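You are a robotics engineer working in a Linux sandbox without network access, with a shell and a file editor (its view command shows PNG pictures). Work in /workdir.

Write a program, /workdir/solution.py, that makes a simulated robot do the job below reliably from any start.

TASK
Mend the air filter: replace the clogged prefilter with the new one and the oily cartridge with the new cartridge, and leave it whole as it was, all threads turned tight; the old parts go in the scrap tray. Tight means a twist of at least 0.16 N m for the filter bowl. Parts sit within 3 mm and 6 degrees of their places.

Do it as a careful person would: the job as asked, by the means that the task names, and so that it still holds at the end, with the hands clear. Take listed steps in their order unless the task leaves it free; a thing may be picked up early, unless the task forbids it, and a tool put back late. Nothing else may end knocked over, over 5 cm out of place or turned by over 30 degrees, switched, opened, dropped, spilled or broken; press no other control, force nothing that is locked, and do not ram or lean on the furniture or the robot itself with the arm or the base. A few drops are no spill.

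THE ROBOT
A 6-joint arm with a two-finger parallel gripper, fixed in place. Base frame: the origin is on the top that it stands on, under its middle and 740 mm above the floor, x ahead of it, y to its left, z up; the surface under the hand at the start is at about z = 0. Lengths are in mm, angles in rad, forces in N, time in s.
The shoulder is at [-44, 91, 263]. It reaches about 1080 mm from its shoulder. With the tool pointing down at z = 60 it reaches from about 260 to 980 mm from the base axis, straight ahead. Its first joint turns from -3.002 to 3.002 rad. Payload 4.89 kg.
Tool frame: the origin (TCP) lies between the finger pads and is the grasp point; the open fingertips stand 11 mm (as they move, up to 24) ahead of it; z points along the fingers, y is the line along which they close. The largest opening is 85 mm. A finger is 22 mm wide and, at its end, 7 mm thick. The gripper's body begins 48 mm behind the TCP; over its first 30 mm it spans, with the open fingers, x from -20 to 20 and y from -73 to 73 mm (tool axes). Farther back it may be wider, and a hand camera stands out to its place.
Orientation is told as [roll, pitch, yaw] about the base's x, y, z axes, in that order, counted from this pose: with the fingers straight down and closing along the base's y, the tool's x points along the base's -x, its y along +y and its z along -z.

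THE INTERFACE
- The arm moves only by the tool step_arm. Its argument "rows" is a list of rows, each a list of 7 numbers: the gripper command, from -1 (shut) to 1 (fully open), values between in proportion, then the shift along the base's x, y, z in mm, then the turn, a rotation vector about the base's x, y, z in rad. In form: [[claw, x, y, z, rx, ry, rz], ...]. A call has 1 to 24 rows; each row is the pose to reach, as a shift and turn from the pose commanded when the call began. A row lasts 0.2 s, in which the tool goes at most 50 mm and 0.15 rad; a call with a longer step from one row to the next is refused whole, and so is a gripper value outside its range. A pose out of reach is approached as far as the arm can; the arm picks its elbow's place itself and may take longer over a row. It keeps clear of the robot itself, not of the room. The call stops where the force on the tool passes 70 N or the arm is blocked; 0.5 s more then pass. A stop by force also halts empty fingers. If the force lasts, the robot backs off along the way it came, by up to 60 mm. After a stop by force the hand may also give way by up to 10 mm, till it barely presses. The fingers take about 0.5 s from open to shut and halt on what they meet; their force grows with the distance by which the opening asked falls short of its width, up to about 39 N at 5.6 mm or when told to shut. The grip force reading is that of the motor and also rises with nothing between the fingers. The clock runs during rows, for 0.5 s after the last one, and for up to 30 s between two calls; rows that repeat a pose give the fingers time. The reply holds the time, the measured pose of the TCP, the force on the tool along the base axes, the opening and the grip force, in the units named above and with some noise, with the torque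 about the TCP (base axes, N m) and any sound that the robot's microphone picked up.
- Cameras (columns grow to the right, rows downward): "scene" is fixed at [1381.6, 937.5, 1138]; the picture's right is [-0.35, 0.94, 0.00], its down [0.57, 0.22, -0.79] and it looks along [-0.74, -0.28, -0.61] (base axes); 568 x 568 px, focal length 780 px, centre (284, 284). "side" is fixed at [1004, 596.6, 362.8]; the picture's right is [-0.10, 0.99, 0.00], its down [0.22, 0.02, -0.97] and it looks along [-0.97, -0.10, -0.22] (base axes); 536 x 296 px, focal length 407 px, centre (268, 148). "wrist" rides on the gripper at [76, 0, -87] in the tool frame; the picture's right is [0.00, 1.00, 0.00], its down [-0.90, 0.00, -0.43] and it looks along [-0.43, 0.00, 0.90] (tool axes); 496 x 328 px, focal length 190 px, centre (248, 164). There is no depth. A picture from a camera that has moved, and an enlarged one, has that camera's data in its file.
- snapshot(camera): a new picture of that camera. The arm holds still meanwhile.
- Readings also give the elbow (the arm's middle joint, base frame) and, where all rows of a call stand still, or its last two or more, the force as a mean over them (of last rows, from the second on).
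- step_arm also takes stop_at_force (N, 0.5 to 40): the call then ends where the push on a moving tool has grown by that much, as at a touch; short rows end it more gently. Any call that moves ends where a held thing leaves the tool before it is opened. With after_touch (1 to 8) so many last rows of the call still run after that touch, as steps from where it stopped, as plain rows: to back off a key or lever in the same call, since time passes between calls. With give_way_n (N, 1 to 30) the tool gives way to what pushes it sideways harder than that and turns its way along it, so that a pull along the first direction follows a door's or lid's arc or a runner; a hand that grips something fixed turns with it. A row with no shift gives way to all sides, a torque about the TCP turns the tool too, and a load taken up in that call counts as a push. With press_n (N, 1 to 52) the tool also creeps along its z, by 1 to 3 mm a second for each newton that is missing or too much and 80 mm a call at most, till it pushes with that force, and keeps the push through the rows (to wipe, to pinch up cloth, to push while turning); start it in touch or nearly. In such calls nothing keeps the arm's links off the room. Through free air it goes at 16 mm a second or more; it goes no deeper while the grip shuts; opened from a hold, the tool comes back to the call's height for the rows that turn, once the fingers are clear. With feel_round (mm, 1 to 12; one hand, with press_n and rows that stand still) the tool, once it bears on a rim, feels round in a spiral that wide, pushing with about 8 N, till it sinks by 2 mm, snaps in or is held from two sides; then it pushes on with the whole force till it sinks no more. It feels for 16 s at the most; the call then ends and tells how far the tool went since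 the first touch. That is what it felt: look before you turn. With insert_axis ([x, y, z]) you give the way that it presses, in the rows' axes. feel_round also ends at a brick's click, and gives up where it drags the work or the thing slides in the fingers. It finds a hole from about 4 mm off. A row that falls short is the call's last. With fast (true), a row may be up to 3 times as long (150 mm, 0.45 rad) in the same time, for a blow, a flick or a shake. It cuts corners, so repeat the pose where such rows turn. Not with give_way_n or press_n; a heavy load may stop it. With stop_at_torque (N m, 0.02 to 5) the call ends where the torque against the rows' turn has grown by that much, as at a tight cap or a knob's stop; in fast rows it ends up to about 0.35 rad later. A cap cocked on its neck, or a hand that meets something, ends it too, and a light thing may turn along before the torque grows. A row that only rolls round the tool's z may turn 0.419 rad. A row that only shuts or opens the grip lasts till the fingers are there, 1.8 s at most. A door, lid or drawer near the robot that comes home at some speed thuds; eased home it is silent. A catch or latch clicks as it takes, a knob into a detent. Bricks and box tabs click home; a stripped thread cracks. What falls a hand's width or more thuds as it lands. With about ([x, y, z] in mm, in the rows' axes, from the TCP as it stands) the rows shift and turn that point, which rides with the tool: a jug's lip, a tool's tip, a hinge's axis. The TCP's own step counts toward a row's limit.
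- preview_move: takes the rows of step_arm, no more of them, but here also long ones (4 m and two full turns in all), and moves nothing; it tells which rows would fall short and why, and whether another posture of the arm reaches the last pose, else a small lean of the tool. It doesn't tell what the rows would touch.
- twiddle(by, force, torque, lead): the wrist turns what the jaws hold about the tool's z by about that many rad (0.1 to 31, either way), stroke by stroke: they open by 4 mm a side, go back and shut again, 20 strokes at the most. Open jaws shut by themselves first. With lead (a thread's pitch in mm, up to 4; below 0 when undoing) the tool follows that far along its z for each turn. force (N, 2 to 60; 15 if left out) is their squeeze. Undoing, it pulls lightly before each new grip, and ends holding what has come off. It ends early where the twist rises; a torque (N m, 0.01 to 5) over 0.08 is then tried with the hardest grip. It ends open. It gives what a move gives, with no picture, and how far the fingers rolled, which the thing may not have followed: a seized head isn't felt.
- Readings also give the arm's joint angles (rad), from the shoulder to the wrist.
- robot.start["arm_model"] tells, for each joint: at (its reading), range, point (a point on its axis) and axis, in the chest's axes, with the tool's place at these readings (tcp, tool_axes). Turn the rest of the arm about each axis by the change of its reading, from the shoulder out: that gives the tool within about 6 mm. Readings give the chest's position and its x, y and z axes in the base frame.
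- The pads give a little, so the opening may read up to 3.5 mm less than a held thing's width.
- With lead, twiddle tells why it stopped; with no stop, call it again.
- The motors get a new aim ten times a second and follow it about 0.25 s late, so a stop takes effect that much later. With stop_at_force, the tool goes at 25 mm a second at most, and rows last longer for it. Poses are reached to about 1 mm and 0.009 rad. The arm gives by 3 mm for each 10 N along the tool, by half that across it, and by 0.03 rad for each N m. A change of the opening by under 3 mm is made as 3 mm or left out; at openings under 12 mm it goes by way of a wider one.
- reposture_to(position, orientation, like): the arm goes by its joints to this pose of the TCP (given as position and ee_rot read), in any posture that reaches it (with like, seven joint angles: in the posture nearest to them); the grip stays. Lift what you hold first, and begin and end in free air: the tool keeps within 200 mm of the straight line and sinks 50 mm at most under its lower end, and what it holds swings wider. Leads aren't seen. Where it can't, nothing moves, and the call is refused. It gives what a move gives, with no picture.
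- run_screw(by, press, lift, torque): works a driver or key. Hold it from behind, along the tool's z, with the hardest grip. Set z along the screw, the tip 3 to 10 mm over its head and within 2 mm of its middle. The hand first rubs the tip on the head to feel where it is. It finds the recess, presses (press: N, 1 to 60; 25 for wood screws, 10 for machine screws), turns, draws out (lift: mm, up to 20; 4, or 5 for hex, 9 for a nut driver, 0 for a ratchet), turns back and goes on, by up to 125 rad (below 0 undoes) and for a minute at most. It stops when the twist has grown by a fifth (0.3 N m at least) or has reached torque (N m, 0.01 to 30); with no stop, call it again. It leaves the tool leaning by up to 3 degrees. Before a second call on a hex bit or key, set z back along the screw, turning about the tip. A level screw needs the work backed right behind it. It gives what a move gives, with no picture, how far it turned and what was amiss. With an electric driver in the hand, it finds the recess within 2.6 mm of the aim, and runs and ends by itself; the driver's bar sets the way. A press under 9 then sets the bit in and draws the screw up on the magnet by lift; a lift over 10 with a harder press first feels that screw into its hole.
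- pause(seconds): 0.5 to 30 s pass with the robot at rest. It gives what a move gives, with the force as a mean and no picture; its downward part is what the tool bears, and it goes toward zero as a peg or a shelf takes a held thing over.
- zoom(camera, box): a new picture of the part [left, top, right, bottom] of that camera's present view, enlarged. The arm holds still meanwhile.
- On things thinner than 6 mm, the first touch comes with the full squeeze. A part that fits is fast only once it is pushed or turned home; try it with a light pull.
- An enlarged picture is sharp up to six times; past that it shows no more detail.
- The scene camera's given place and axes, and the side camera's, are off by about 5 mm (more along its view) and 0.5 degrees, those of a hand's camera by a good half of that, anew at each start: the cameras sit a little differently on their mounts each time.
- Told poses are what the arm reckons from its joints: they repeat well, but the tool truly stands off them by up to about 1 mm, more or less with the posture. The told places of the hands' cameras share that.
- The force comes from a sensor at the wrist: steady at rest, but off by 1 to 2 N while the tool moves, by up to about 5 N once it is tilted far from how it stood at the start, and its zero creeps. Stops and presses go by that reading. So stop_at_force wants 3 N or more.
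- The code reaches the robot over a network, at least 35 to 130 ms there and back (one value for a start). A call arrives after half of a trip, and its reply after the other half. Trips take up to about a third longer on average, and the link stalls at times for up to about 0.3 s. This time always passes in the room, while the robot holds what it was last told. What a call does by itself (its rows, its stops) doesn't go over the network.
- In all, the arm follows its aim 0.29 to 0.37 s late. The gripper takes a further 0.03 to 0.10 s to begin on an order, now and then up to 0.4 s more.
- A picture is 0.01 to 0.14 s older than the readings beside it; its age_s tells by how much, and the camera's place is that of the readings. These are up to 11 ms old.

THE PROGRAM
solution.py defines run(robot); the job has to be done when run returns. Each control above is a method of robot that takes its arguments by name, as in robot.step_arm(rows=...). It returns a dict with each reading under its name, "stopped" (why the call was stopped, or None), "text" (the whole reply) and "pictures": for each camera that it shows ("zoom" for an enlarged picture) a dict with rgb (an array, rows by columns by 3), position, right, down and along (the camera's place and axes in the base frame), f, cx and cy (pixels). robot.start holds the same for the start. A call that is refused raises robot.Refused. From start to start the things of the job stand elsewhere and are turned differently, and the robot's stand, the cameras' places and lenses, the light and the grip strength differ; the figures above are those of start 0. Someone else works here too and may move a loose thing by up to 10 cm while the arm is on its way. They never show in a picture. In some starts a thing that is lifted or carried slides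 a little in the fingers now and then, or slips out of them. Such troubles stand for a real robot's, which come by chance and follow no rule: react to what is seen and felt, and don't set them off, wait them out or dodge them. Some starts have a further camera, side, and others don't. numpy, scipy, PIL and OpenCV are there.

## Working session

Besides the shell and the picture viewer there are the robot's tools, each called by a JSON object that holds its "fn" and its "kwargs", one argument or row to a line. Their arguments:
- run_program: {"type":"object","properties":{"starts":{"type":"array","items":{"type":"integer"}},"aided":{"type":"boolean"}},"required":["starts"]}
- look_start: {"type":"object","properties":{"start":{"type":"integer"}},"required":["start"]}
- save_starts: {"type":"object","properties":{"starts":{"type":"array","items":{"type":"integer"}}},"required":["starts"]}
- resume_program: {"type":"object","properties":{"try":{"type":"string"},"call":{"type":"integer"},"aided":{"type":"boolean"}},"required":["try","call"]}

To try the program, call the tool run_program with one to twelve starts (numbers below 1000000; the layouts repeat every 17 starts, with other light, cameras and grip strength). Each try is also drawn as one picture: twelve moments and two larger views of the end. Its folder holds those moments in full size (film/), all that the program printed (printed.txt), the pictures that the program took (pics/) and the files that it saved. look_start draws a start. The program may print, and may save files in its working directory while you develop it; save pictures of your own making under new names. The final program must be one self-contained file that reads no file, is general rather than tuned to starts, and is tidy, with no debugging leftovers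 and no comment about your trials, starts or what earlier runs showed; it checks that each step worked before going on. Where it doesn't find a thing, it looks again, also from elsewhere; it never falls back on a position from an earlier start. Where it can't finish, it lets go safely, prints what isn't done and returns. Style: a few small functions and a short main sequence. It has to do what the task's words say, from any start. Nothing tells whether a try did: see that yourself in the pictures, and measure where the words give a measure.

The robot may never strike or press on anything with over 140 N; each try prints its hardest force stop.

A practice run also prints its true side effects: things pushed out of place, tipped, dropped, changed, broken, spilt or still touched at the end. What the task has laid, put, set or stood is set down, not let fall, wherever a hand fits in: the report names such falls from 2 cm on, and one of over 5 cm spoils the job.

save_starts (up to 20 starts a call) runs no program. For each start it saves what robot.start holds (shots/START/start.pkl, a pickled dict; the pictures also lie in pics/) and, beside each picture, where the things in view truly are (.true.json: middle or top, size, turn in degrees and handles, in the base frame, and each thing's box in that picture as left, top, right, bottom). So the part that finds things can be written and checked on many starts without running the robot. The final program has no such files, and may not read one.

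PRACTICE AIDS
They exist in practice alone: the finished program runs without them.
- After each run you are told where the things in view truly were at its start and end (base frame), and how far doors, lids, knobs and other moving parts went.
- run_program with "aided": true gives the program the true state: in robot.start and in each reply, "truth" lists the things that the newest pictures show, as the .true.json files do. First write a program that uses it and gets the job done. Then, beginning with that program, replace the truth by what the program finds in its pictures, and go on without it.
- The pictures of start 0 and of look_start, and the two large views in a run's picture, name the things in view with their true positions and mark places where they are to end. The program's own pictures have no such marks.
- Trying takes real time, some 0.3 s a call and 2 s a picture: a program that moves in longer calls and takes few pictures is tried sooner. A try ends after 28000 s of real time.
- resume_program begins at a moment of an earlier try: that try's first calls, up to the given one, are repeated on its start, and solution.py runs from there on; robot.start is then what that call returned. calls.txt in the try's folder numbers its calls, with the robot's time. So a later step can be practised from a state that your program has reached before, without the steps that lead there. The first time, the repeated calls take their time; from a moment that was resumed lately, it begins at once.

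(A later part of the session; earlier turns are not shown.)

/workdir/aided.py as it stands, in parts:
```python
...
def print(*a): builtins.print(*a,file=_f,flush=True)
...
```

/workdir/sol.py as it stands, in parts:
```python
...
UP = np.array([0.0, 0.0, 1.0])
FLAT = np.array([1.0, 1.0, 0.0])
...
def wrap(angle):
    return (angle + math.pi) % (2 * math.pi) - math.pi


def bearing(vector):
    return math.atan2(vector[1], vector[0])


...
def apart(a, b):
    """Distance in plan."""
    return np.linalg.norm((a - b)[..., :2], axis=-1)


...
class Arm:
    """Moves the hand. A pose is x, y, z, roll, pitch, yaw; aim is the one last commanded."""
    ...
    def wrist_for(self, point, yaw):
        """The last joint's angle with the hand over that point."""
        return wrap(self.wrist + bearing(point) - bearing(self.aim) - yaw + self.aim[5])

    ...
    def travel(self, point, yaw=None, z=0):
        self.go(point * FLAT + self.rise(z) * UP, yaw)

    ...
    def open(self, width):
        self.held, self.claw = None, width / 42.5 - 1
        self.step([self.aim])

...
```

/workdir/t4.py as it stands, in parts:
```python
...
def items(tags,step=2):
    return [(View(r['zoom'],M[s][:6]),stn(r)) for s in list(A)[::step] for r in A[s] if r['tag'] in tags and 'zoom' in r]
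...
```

View /tmp/a.png

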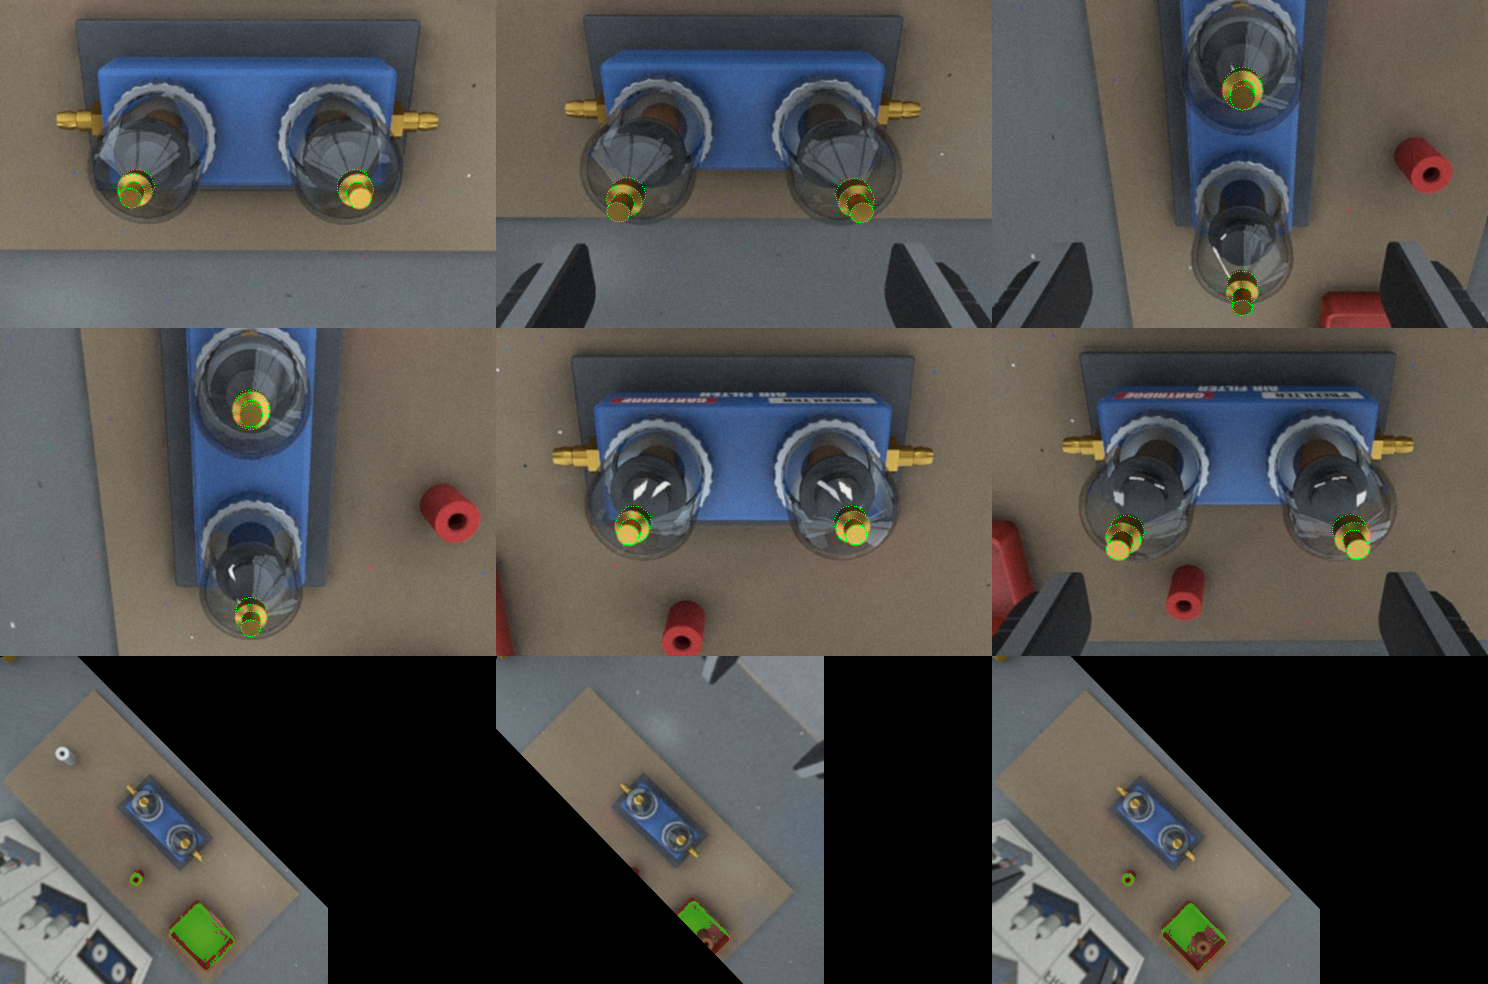

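```bash
cd /workdir && cat > solution.py <<'E'
import sys; sys.path.insert(0,'/workdir')
from sol import *
def run(robot):
    F=open('out.txt','w')
    T=robot.start['truth']; c=lambda n:np.array([t for t in T if t['name']==n][0]['centre'])*FLAT
    a,b=c('clogged prefilter'),c('oily cartridge'); H=(a+b)/2; U=(b-a)/apart(a,b); V=np.cross(UP,U)
    arm=Arm(robot); arm.travel(H,bearing(U),340); print(H,bearing(U),file=F); seen=0
    for z in (340,190,39):
      for v in (-80,50,170):
        line=''
        for u in (-290,-200,-100,0,130,230):
            p=H+u*U+v*V+z*UP
            for k in range(12):
                yaw=bearing(U)+k*math.pi/6
                w=np.clip(arm.wrist_for(p,yaw),-2.85,2.85); turn=arm.wrist+wrap(bearing(p)-bearing(arm.aim))-w
                d=p-arm.aim[:3]; rows=[[1,*(d*FLAT*f+UP*(max(z,190)-340)*f).tolist(),0,0,float(turn*f)] for f in(.5,1)]+[[1,*d.tolist(),0,0,float(turn)]]
                r=robot.preview_move(rows=rows); bad='short' in r['text'] and 'no row' not in r['text'].lower()
                if seen<1 or (bad and seen<5): print(u,v,z,k,{a:b for a,b in r.items() if a!='truth'},file=F); seen+=1
                line+='x' if bad else '.'
            line+=' '
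        print(z,'%4d'%v,line,file=F,flush=True)
E
```

```text
(no output)
```

{"fn": "run_program", "kwargs": {
  "starts": [0,6,10],
  "aided": true
}}

```text
start 0: the program ran to its end; ended at 47 s after 649 calls; force stops 0; side effects: none; picture: runs/014_start0/film.png
truly, at the start (base frame, mm): new prefilter middle [1.0, 368.0, 23.0], turned -68.0 degrees; new cartridge middle [146.0, 616.0, 23.0], turned -91.0 degrees; baffle middle [173.0, 474.0, 107.0], turned 45.0 degrees; filter bowl middle [173.0, 474.0, 104.0], turned 45.0 degrees; baffle middle [233.0, 534.0, 107.0], turned 45.0 degrees; filter bowl middle [233.0, 534.0, 104.0], turned 45.0 degrees; clogged prefilter middle [173.0, 474.0, 82.0], turned 45.0 degrees; oily cartridge middle [233.0, 534.0, 82.0], turned 45.0 degrees; f scrap top [277.0, 734.0, 10.0], turned 45.0 degrees; filter head middle [203.0, 504.0, 57.0], turned 45.0 degrees; air filter board middle [171.0, 536.0, 3.0], turned 45.0 degrees
truly, at the end (base frame, mm): new prefilter middle [1.0, 368.0, 23.0], turned -68.0 degrees; new cartridge middle [146.0, 616.0, 23.0], turned -91.0 degrees; baffle middle [173.0, 474.0, 107.0], turned 45.0 degrees; filter bowl middle [173.0, 474.0, 104.0], turned 45.0 degrees; baffle middle [233.0, 534.0, 107.0], turned 45.0 degrees; filter bowl middle [233.0, 534.0, 104.0], turned 45.0 degrees; clogged prefilter middle [173.0, 474.0, 82.0], turned 45.0 degrees; oily cartridge middle [233.0, 534.0, 82.0], turned 45.0 degrees; f scrap top [277.0, 734.0, 10.0], turned 45.0 degrees; filter head middle [203.0, 504.0, 57.0], turned 45.0 degrees; air filter board middle [171.0, 536.0, 3.0], turned 45.0 degrees; air filter leaflet middle [-41.0, 712.0, 133.0], turned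 45.0 degrees; scrap tray middle [277.0, 734.0, 20.0], turned 45.0 degrees

start 6: the program ran to its end; ended at 91 s after 649 calls; force stops 0; side effects: none; picture: runs/014_start6/film.png
truly, at the start (base frame, mm): new prefilter middle [165.0, -322.0, 23.0], turned 88.0 degrees; new cartridge middle [354.0, -367.0, 23.0], turned 159.0 degrees; baffle middle [213.0, -458.0, 107.0], turned -90.0 degrees; filter bowl middle [213.0, -458.0, 104.0], turned -90.0 degrees; baffle middle [213.0, -542.0, 107.0], turned -90.0 degrees; filter bowl middle [213.0, -542.0, 104.0], turned -90.0 degrees; clogged prefilter middle [213.0, -458.0, 82.0], turned -90.0 degrees; oily cartridge middle [213.0, -542.0, 82.0], turned -90.0 degrees; f scrap top [323.0, -715.0, 10.0], turned -90.0 degrees; air filter leaflet middle [524.0, -494.0, 133.0], turned -89.0 degrees; filter head middle [213.0, -500.0, 57.0], turned -90.0 degrees; air filter board middle [258.0, -500.0, 3.0], turned -90.0 degrees
truly, at the end (base frame, mm): new prefilter middle [165.0, -322.0, 23.0], turned 88.0 degrees; new cartridge middle [354.0, -367.0, 23.0], turned 159.0 degrees; baffle middle [213.0, -458.0, 107.0], turned -90.0 degrees; filter bowl middle [213.0, -458.0, 104.0], turned -90.0 degrees; baffle middle [213.0, -542.0, 107.0], turned -90.0 degrees; filter bowl middle [213.0, -542.0, 104.0], turned -90.0 degrees; clogged prefilter middle [213.0, -458.0, 82.0], turned -90.0 degrees; oily cartridge middle [213.0, -542.0, 82.0], turned -90.0 degrees; f scrap top [323.0, -715.0, 10.0], turned -90.0 degrees; filter head middle [213.0, -500.0, 57.0], turned -90.0 degrees; air filter board middle [258.0, -500.0, 3.0], turned -90.0 degrees; air filter leaflet middle [524.0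, -494.0, 133.0], turned -89.0 degrees; scrap tray middle [323.0, -715.0, 20.0], turned -90.0 degrees

start 10: the program ran to its end; ended at 76 s after 651 calls; force stops 0; side effects: none; picture: runs/014_start10/film.png
truly, at the start (base frame, mm): new prefilter middle [576.0, -376.0, 23.0], turned 3.0 degrees; new cartridge middle [500.0, -336.0, 23.0], turned -144.0 degrees; baffle middle [392.0, -213.0, 107.0], turned 180.0 degrees; filter bowl middle [392.0, -213.0, 104.0], turned 180.0 degrees; baffle middle [308.0, -213.0, 107.0], turned 180.0 degrees; filter bowl middle [308.0, -213.0, 104.0], turned 180.0 degrees; clogged prefilter middle [392.0, -213.0, 82.0], turned 180.0 degrees; oily cartridge middle [308.0, -213.0, 82.0], turned 180.0 degrees; f scrap top [135.0, -323.0, 10.0], turned 180.0 degrees; air filter leaflet middle [322.0, -523.0, 133.0], turned 177.0 degrees; filter head middle [350.0, -213.0, 57.0], turned 180.0 degrees; air filter board middle [350.0, -258.0, 3.0], turned 180.0 degrees
truly, at the end (base frame, mm): new prefilter middle [576.0, -376.0, 23.0], turned 3.0 degrees; new cartridge middle [500.0, -336.0, 23.0], turned -144.0 degrees; baffle middle [392.0, -213.0, 107.0], turned 180.0 degrees; filter bowl middle [392.0, -213.0, 104.0], turned 180.0 degrees; baffle middle [308.0, -213.0, 107.0], turned 180.0 degrees; filter bowl middle [308.0, -213.0, 104.0], turned 180.0 degrees; clogged prefilter middle [392.0, -213.0, 82.0], turned 180.0 degrees; oily cartridge middle [308.0, -213.0, 82.0], turned 180.0 degrees; f scrap top [135.0, -323.0, 10.0], turned 180.0 degrees; filter head middle [350.0, -213.0, 57.0], turned 180.0 degrees; air filter board middle [350.0, -258.0, 3.0], turned 180.0 degrees;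 air filter leaflet middle [322.0, -523.0, 133.0], turned 177.0 degrees; scrap tray middle [135.0, -323.0, 20.0], turned 180.0 degrees
```

```bash
cd /workdir && cut -c1-520 runs/014_start0/out.txt; grep -hv '{' runs/014_start6/out.txt runs/014_start10/out.txt
```

```text
[203. 504.   0.] 0.7853981633974483
-290 -80 340 0 {'stopped': None, 'text': "would fall short: row 1, 2, 3 (row 1: the arm would meet the robot's body; short by 11.0 mm and 0.0 rad; no clear posture reaches the last pose from here; it does with the tool turned by [0.192, 0.192, 0.0] rad about the base axes)", 'would fall short': "row 1, 2, 3 (row 1: the arm would meet the robot's body; short by 11.0 mm and 0.0 rad; no clear posture reaches the last pose from here; it does with the tool turned by [0.192, 0.192, 0.0] rad about the base axes)", 'pictur
-290 -80 340 1 {'stopped': None, 'text': "would fall short: row 1, 2, 3 (row 1: the arm would meet the robot's body; short by 11.0 mm and 0.017 rad; no clear posture reaches the last pose from here; it does with the tool turned by [0.227, 0.122, 0.0] rad about the base axes)", 'would fall short': "row 1, 2, 3 (row 1: the arm would meet the robot's body; short by 11.0 mm and 0.017 rad; no clear posture reaches the last pose from here; it does with the tool turned by [0.227, 0.122, 0.0] rad about the base axes)", 'pi
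-290 -80 340 2 {'stopped': None, 'text': "would fall short: row 1, 2, 3 (row 1: the arm would meet the robot's body; short by 11.0 mm and 0.035 rad; no clear posture reaches the last pose from here; it does with the tool turned by [0.14, 0.227, 0.0] rad about the base axes)", 'would fall short': "row 1, 2, 3 (row 1: the arm would meet the robot's body; short by 11.0 mm and 0.035 rad; no clear posture reaches the last pose from here; it does with the tool turned by [0.14, 0.227, 0.0] rad about the base axes)", 'pict
-290 -80 340 3 {'stopped': None, 'text': "would fall short: row 1, 2, 3 (row 1: the arm would meet the robot's body; short by 10.0 mm and 0.052 rad; no clear posture reaches the last pose from here; it does with the tool turned by [0.192, 0.192, 0.0] rad about the base axes)", 'would fall short': "row 1, 2, 3 (row 1: the arm would meet the robot's body; short by 10.0 mm and 0.052 rad; no clear posture reaches the last pose from here; it does with the tool turned by [0.192, 0.192, 0.0] rad about the base axes)", 'pi
-290 -80 340 4 {'stopped': None, 'text': "would fall short: row 1, 2, 3 (row 1: the arm would meet the robot's body; short by 11.0 mm and 0.07 rad; no clear posture reaches the last pose from here; it does with the tool turned by [0.244, -0.07, 0.0] rad about the base axes)", 'would fall short': "row 1, 2, 3 (row 1: the arm would meet the robot's body; short by 11.0 mm and 0.07 rad; no clear posture reaches the last pose from here; it does with the tool turned by [0.244, -0.07, 0.0] rad about the base axes)", 'pict
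340  -80 xxxxxxxxxxxx xxxxxxxxxxxx ............ ............ ............ ............ 
340   50 xxxxxxxxxxxx .........xx. ............ ............ ............ ............ 
340  170 ............ ............ ............ ............ ............ ............ 
190  -80 xxxxxxxxxxxx xxxxxxxxxxxx ............ ............ ............ ............ 
190   50 ............ ............ ............ ............ ............ ............ 
190  170 ............ ............ ............ ............ ............ ............ 
39  -80 xxxxxxxxxxxx xxxxxxxxxxxx ............ ............ ............ ............ 
39   50 ............ ............ ............ ............ ............ ............ 
39  170 ............ ............ ............ ............ ............ ............ 
[ 213. -500.    0.] -1.5707963267948966
340  -80 ......x..... ......x..... ............ ............ ............ ............ 
340   50 ............ ............ ............ ............ ............ ............ 
340  170 ............ ............ ............ ............ ............ ............ 
190  -80 ......x..... ......x..... ............ ............ ............ ............ 
190   50 ............ ............ ............ ............ ............ ............ 
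190  170 ............ ............ ............ ............ ............ ............ 
39  -80 xxxxxxxxxxxx ......x..... ............ ............ ............ ............ 
39   50 .......x.... ............ ............ ............ ............ ............ 
39  170 ............ ............ ............ ............ ............ ............ 
[ 350. -213.    0.] 3.141592653589793
340  -80 ............ ............ ............ ............ ..........x. x..xxxxxxxxx 
340   50 ............ ............ ............ ............ ............ ............ 
340  170 ............ ............ ............ ............ ............ ............ 
190  -80 ............ ............ ............ ............ x..xx.x...x. xxxxxxxxxxxx 
190   50 ............ ............ ............ ............ ............ ............ 
190  170 ............ ............ ............ ............ ............ ............ 
39  -80 ............ ............ ............ ............ xxxxxxxxxxxx xxxxxxxxxxxx 
39   50 ............ ............ ............ ............ ............ xxxxxxxxxxxx 
39  170 ............ ............ ............ ............ ............ ............ 
```

```bash
cd /workdir && cat > solution.py <<'E'
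import sys; sys.path.insert(0,'/workdir')
from sol import *
def run(robot):
    F=open('out.txt','w')
    arm=Arm(robot); arm.travel(np.array([203,504,0.]),0.78,240)
    def seq(row,n,k=2,reps=1):
        o=[]
        for i in range(n):
            r=robot.step_arm(rows=[[1]+[x*(j+1)/reps for x in row] for j in range(reps)]+[[1]+row]); o.append((r['position']+r['ee_rot'])[k])
        print(row,reps,o,file=F,flush=True)
    seq([0,0,0,0,0,0],3)
    seq([0,0,-.1,0,0,0],20); seq([0,0,-.1,0,0,.05],20); seq([0,0,-.3,0,0,0],12); seq([0,0,-.6,0,0,0],10); seq([0,0,-1.4,0,0,0],8)
    seq([0,0,-.13,0,0,-.4],8,2,3); seq([.3,0,0,0,0,0],12,0); seq([0,0,0,0,0,.002],12,5)
    try: print(robot.step_arm(rows=[[1,0,0,-.13,0,0,.4]])['position'],file=F)
    except robot.Refused as e: print('REF',e,file=F)
    arm.state=robot.step_arm(rows=[[1,0,0,0,0,0,0]]); arm.aim=arm.pose
    r=robot.step_arm(rows=[[1,-12*i,-20*i,0,0,0,0] for i in range(1,15)]); print({a:b for a,b in r.items() if a not in('truth','pictures')},file=F)
    r=robot.step_arm(rows=[[1,0,0,0,0,0,0]]*3); print(r['position'],file=F)
    r=robot.step_arm(rows=[[1,20,20,0,0,0,0]]*3); print(r['position'],file=F)
    print(robot.preview_move(rows=[[1,50,50,0,0,0,0]]),file=F)
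E
```

```text
(no output)
```

{"fn": "run_program", "kwargs": {
  "starts": [0]
}}

```text
start 0: the program ran to its end; ended at 135 s after 112 calls; force stops 0; side effects: none; picture: runs/015_start0/film.png
truly, at the start (base frame, mm): new prefilter middle [1.0, 368.0, 23.0], turned -68.0 degrees; new cartridge middle [146.0, 616.0, 23.0], turned -91.0 degrees; baffle middle [173.0, 474.0, 107.0], turned 45.0 degrees; filter bowl middle [173.0, 474.0, 104.0], turned 45.0 degrees; baffle middle [233.0, 534.0, 107.0], turned 45.0 degrees; filter bowl middle [233.0, 534.0, 104.0], turned 45.0 degrees; clogged prefilter middle [173.0, 474.0, 82.0], turned 45.0 degrees; oily cartridge middle [233.0, 534.0, 82.0], turned 45.0 degrees; f scrap top [277.0, 734.0, 10.0], turned 45.0 degrees; filter head middle [203.0, 504.0, 57.0], turned 45.0 degrees; air filter board middle [171.0, 536.0, 3.0], turned 45.0 degrees
truly, at the end (base frame, mm): new prefilter middle [1.0, 368.0, 23.0], turned -68.0 degrees; new cartridge middle [146.0, 616.0, 23.0], turned -91.0 degrees; baffle middle [173.0, 474.0, 107.0], turned 45.0 degrees; filter bowl middle [173.0, 474.0, 104.0], turned 45.0 degrees; baffle middle [233.0, 534.0, 107.0], turned 45.0 degrees; filter bowl middle [233.0, 534.0, 104.0], turned 45.0 degrees; clogged prefilter middle [173.0, 474.0, 82.0], turned 45.0 degrees; oily cartridge middle [233.0, 534.0, 82.0], turned 45.0 degrees; f scrap top [277.0, 734.0, 10.0], turned 45.0 degrees; filter head middle [203.0, 504.0, 57.0], turned 45.0 degrees; air filter board middle [171.0, 536.0, 3.0], turned 45.0 degrees; pad box middle [-126.0, 119.0, 14.0], turned 133.0 degrees; air filter leaflet middle [-41.0, 712.0, 133.0], turned 45.0 degrees
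```

```bash
cd /workdir && cut -c1-1300 runs/015_start0/out.txt
```

```text
[0, 0, 0, 0, 0, 0] 1 [239.9, 239.9, 239.9]
[0, 0, -0.1, 0, 0, 0] 1 [239.9, 239.9, 239.9, 239.9, 239.9, 239.9, 239.0, 239.1, 239.1, 239.1, 239.0, 239.1, 239.1, 239.1, 239.1, 239.0, 238.0, 238.0, 238.0, 238.0]
[0, 0, -0.1, 0, 0, 0.05] 1 [238.0, 238.0, 237.9, 237.9, 237.9, 237.8, 237.8, 237.7, 236.9, 236.9, 236.9, 236.9, 236.9, 236.8, 236.8, 236.8, 236.8, 236.2, 236.2, 236.2]
[0, 0, -0.3, 0, 0, 0] 1 [236.2, 235.0, 235.1, 235.1, 235.0, 234.1, 234.1, 234.2, 233.0, 233.0, 233.0, 233.0]
[0, 0, -0.6, 0, 0, 0] 1 [231.9, 230.7, 230.8, 229.9, 230.0, 228.9, 227.7, 227.8, 226.8, 226.9]
[0, 0, -1.4, 0, 0, 0] 1 [224.8, 223.7, 222.7, 220.4, 219.3, 218.3, 216.5, 215.7]
[0, 0, -0.13, 0, 0, -0.4] 3 [215.5, 215.4, 215.4, 215.3, 215.2, 215.0, 214.9, 214.9]
[0.3, 0, 0, 0, 0, 0] 1 [202.9, 203.8, 203.7, 203.7, 203.7, 204.8, 204.8, 205.8, 205.8, 205.8, 205.8, 206.8]
[0, 0, 0, 0, 0, 0.002] 1 [-1.419, -1.419, -1.419, -1.419, -1.41, -1.41, -1.41, -1.41, -1.41, -1.402, -1.402, -1.402]
[206.8, 503.7, 214.6]
{'stopped': None, 'text': "time_s: 131.8\nposition: [105.1, 334.9, 214.2]\nee_rot: [0.002, 0.002, -0.997]\nforce: [-0.3, 0.2, 0.0]\ntorque: [-0.02, -0.01, 0.03]\ngrip_width: 85.2\ngrasp_force: 0.1\njoint angles: [1.028, -0.281, 0.0, 2.435, 2.155, 1.569, 2.025]\nelbow: [-7.0, -98.0, 670.9]\nout of reach, approached as far as the arm can: row 9 (row 9: the arm would meet the robot's body; short by 13.0 mm and 0.0 rad)\njoints allow a turn about the tool's z of: [0.873, -5.061]\nchest position: [-0.2, 0.3, 262.9]\nchest axes: [[1.0, 0.0, 0.0], [0.0, 1.0, 0.0], [0.0, 0.0, 1.0]]", 'time_s': 131.8, 'position': [105.1, 334.9, 214.2], 'ee_rot': [0.002, 0.002, -0.997], 'force': [-0.3, 0.2, 0.0], 'torque': [-0.02, -0.01, 0.03], 'grip_width':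 85.2, 'grasp_force': 0.1, 'joint angles': [1.028, -0.281, 0.0, 2.435, 2.155, 1.569, 2.025], 'elbow': [-7.0, -98.0, 670.9], 'out of reach, approached as far as the arm can': "row 9 (row 9: the arm would meet the robot's body; short by 13.0 mm and 0.0 rad)", "joints allow a turn about the tool's z of": [0.873, -5.061], 'chest position': [-0.2, 0.3, 262.9], 'chest axes': [[1.0, 0.0, 0.0], [0.0, 1.0, 0.0], [0.0, 0.0, 1.0]]}
[105.1, 335.1, 214.2]
[125.2, 355.5, 214.2]
{'stopped': None, 'text': 'every row is in reach', 'every row is in reach': '', 'pictures': {}}
```

```bash
cd /workdir && grep -E 'mount>screw_on' runs/013_start0/out.txt | awk 'NR%12==3 || /open|close_on|rewind/' | sed 's/mount>screw_on>//' | cut -c1-125
```

```text
251 M screw 4  t 381.0 [173.3, 475.8, 119.1] [-0.001, -0.003, -2.777] F [0.8, -4.4, 1.5] T 0.06 w 45.9 j -2.449  
263 M screw 2  t 395.3 [173.1, 476.4, 119.0] [-0.002, 0.002, 2.559] F [-0.2, -1.0, -3.6] T 0.06 w 45.9 j -1.497  
275 M screw 2  t 409.4 [173.5, 476.7, 118.7] [0.0, 0.003, 1.963] F [-0.1, -0.1, -2.5] T 0.07 w 45.9 j -0.902  
287 M screw 2  t 423.4 [173.8, 476.7, 118.5] [0.002, 0.003, 1.365] F [0.8, 0.4, -3.0] T 0.07 w 45.9 j -0.305  
299 M screw 2  t 437.4 [173.8, 476.5, 118.3] [0.003, 0.002, 0.763] F [1.0, -0.7, -2.9] T 0.08 w 45.9 j 0.295  
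311 M screw 2  t 451.3 [173.8, 476.3, 118.1] [0.003, 0.002, 0.163] F [0.2, -1.2, -3.5] T 0.05 w 45.9 j 0.895  
323 M screw 2  t 465.3 [173.5, 476.0, 117.9] [0.004, -0.005, -0.44] F [0.9, 0.0, -5.7] T 0.09 w 45.9 j 1.501  
335 M screw 2  t 479.2 [173.2, 476.0, 117.7] [-0.002, -0.006, -1.033] F [-0.4, 0.2, -6.7] T 0.08 w 45.9 j 2.094  
347 M screw 2  t 493.1 [172.9, 476.1, 117.5] [-0.004, -0.007, -1.637] F [-2.4, -1.2, -6.3] T 0.08 w 45.9 j 2.697  
351 M open 1  t 498.6 [172.9, 476.2, 117.4] [-0.006, -0.007, -1.782] F [0.0, 0.8, 0.5] T 0.04 w 58.8 j 2.84  
352 M rewind 20  t 503.4 [173.0, 476.2, 119.3] [0.0, -0.003, 0.988] F [-0.2, 0.0, 0.1] T 0.02 w 58.8 j 0.073  
353 M rewind 20  t 508.2 [173.0, 476.4, 119.4] [0.004, -0.002, -2.517] F [-0.8, 0.6, -0.2] T 0.04 w 58.8 j -2.705  
354 M rewind 2  t 509.4 [173.0, 476.4, 119.3] [0.003, -0.002, -2.379] F [0.0, 0.0, -0.3] T 0.04 w 58.8 j -2.841  
355 M close_on 1  t 511.2 [173.0, 476.5, 119.6] [0.003, -0.002, -2.379] F [-0.1, 0.3, 0.1] T 0.06 w 45.9 j -2.843  
359 M screw 2  t 515.9 [173.1, 476.5, 119.7] [0.005, -0.004, -2.576] F [-0.3, 0.7, -0.1] T 0.08 w 45.9 j -2.644  
371 M screw 2  t 530.0 [173.3, 476.4, 119.7] [0.007, -0.006, 3.11] F [-0.3, 0.3, 0.3] T 0.07 w 45.6 j -2.051  
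383 M screw 2  t 544.0 [173.2, 476.1, 119.5] [0.005, -0.003, 2.506] F [0.5, 0.0, 0.3] T 0.08 w 45.6 j -1.449  
395 M screw 2  t 557.9 [173.0, 475.9, 119.3] [0.007, -0.005, 1.911] F [-0.1, -0.2, 0.0] T 0.07 w 45.6 j -0.855  
407 M screw 2  t 571.9 [172.9, 475.9, 119.1] [0.007, -0.003, 1.314] F [0.0, -1.0, 0.3] T 0.07 w 45.6 j -0.257  
419 M screw 2  t 586.8 [172.8, 476.3, 118.9] [0.009, 0.0, 0.71] F [-2.7, -1.6, -2.8] T 0.09 w 45.6 j 0.347  
431 M screw 2  t 600.7 [172.7, 476.6, 118.8] [0.009, 0.0, 0.112] F [-0.4, 3.0, -4.0] T 0.1 w 45.6 j 0.948  
443 M screw 2  t 614.6 [172.8, 476.7, 118.6] [0.005, 0.0, -0.485] F [0.1, 0.4, -3.0] T 0.08 w 45.6 j 1.546  
455 M screw 2  t 628.5 [173.0, 476.8, 118.5] [0.005, 0.002, -1.086] F [-0.2, 0.6, -3.3] T 0.09 w 45.6 j 2.147  
467 M screw 2  t 642.4 [173.2, 477.1, 118.3] [0.003, 0.004, -1.682] F [-0.2, 0.4, -3.1] T 0.08 w 45.6 j 2.744  
470 M open 1  t 646.8 [173.2, 476.8, 119.2] [0.002, 0.004, -1.787] F [-1.0, 0.4, -0.1] T 0.04 w 59.1 j 2.848  
471 M rewind 20  t 651.6 [173.1, 476.8, 119.1] [0.0, -0.005, 0.995] F [-0.1, -0.2, -0.2] T 0.03 w 59.1 j 0.066  
472 M rewind 20  t 656.3 [173.5, 476.4, 119.3] [0.0, -0.007, -2.511] F [-1.0, -0.3, 0.7] T 0.02 w 59.1 j -2.712  
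473 M rewind 2  t 657.5 [173.1, 476.5, 119.1] [0.001, -0.003, -2.37] F [-0.9, 0.2, 0.3] T 0.03 w 59.1 j -2.852  
474 M close_on 1  t 659.3 [173.2, 476.5, 119.4] [0.001, -0.003, -2.372] F [-0.4, 0.1, 0.8] T 0.03 w 45.9 j -2.852  
479 M screw 2  t 665.1 [173.3, 476.5, 119.4] [0.0, -0.004, -2.62] F [0.1, -0.1, 0.2] T 0.06 w 45.9 j -2.606  
491 M screw 2  t 679.0 [173.3, 476.5, 119.2] [-0.002, -0.005, 3.066] F [-0.6, -0.9, 0.8] T 0.08 w 45.9 j -2.011  
503 M screw 2  t 693.2 [173.2, 476.6, 119.1] [-0.002, -0.005, 2.466] F [-0.1, -1.1, 0.0] T 0.05 w 45.9 j -1.408  
515 M screw 2  t 707.2 [173.1, 476.5, 118.9] [-0.002, -0.005, 1.866] F [-0.5, -0.1, 0.1] T 0.08 w 45.9 j -0.806  
527 M screw 2  t 722.1 [173.0, 476.5, 118.8] [0.002, -0.007, 1.271] F [-0.6, -0.5, -0.2] T 0.06 w 45.9 j -0.211  
539 M screw 2  t 736.9 [172.9, 476.5, 118.7] [0.003, -0.005, 0.666] F [0.1, 0.2, -3.0] T 0.08 w 45.9 j 0.393  
551 M screw 2  t 750.9 [172.6, 476.6, 118.7] [0.007, -0.003, 0.071] F [-0.4, -0.4, -3.9] T 0.13 w 45.9 j 0.99  
```

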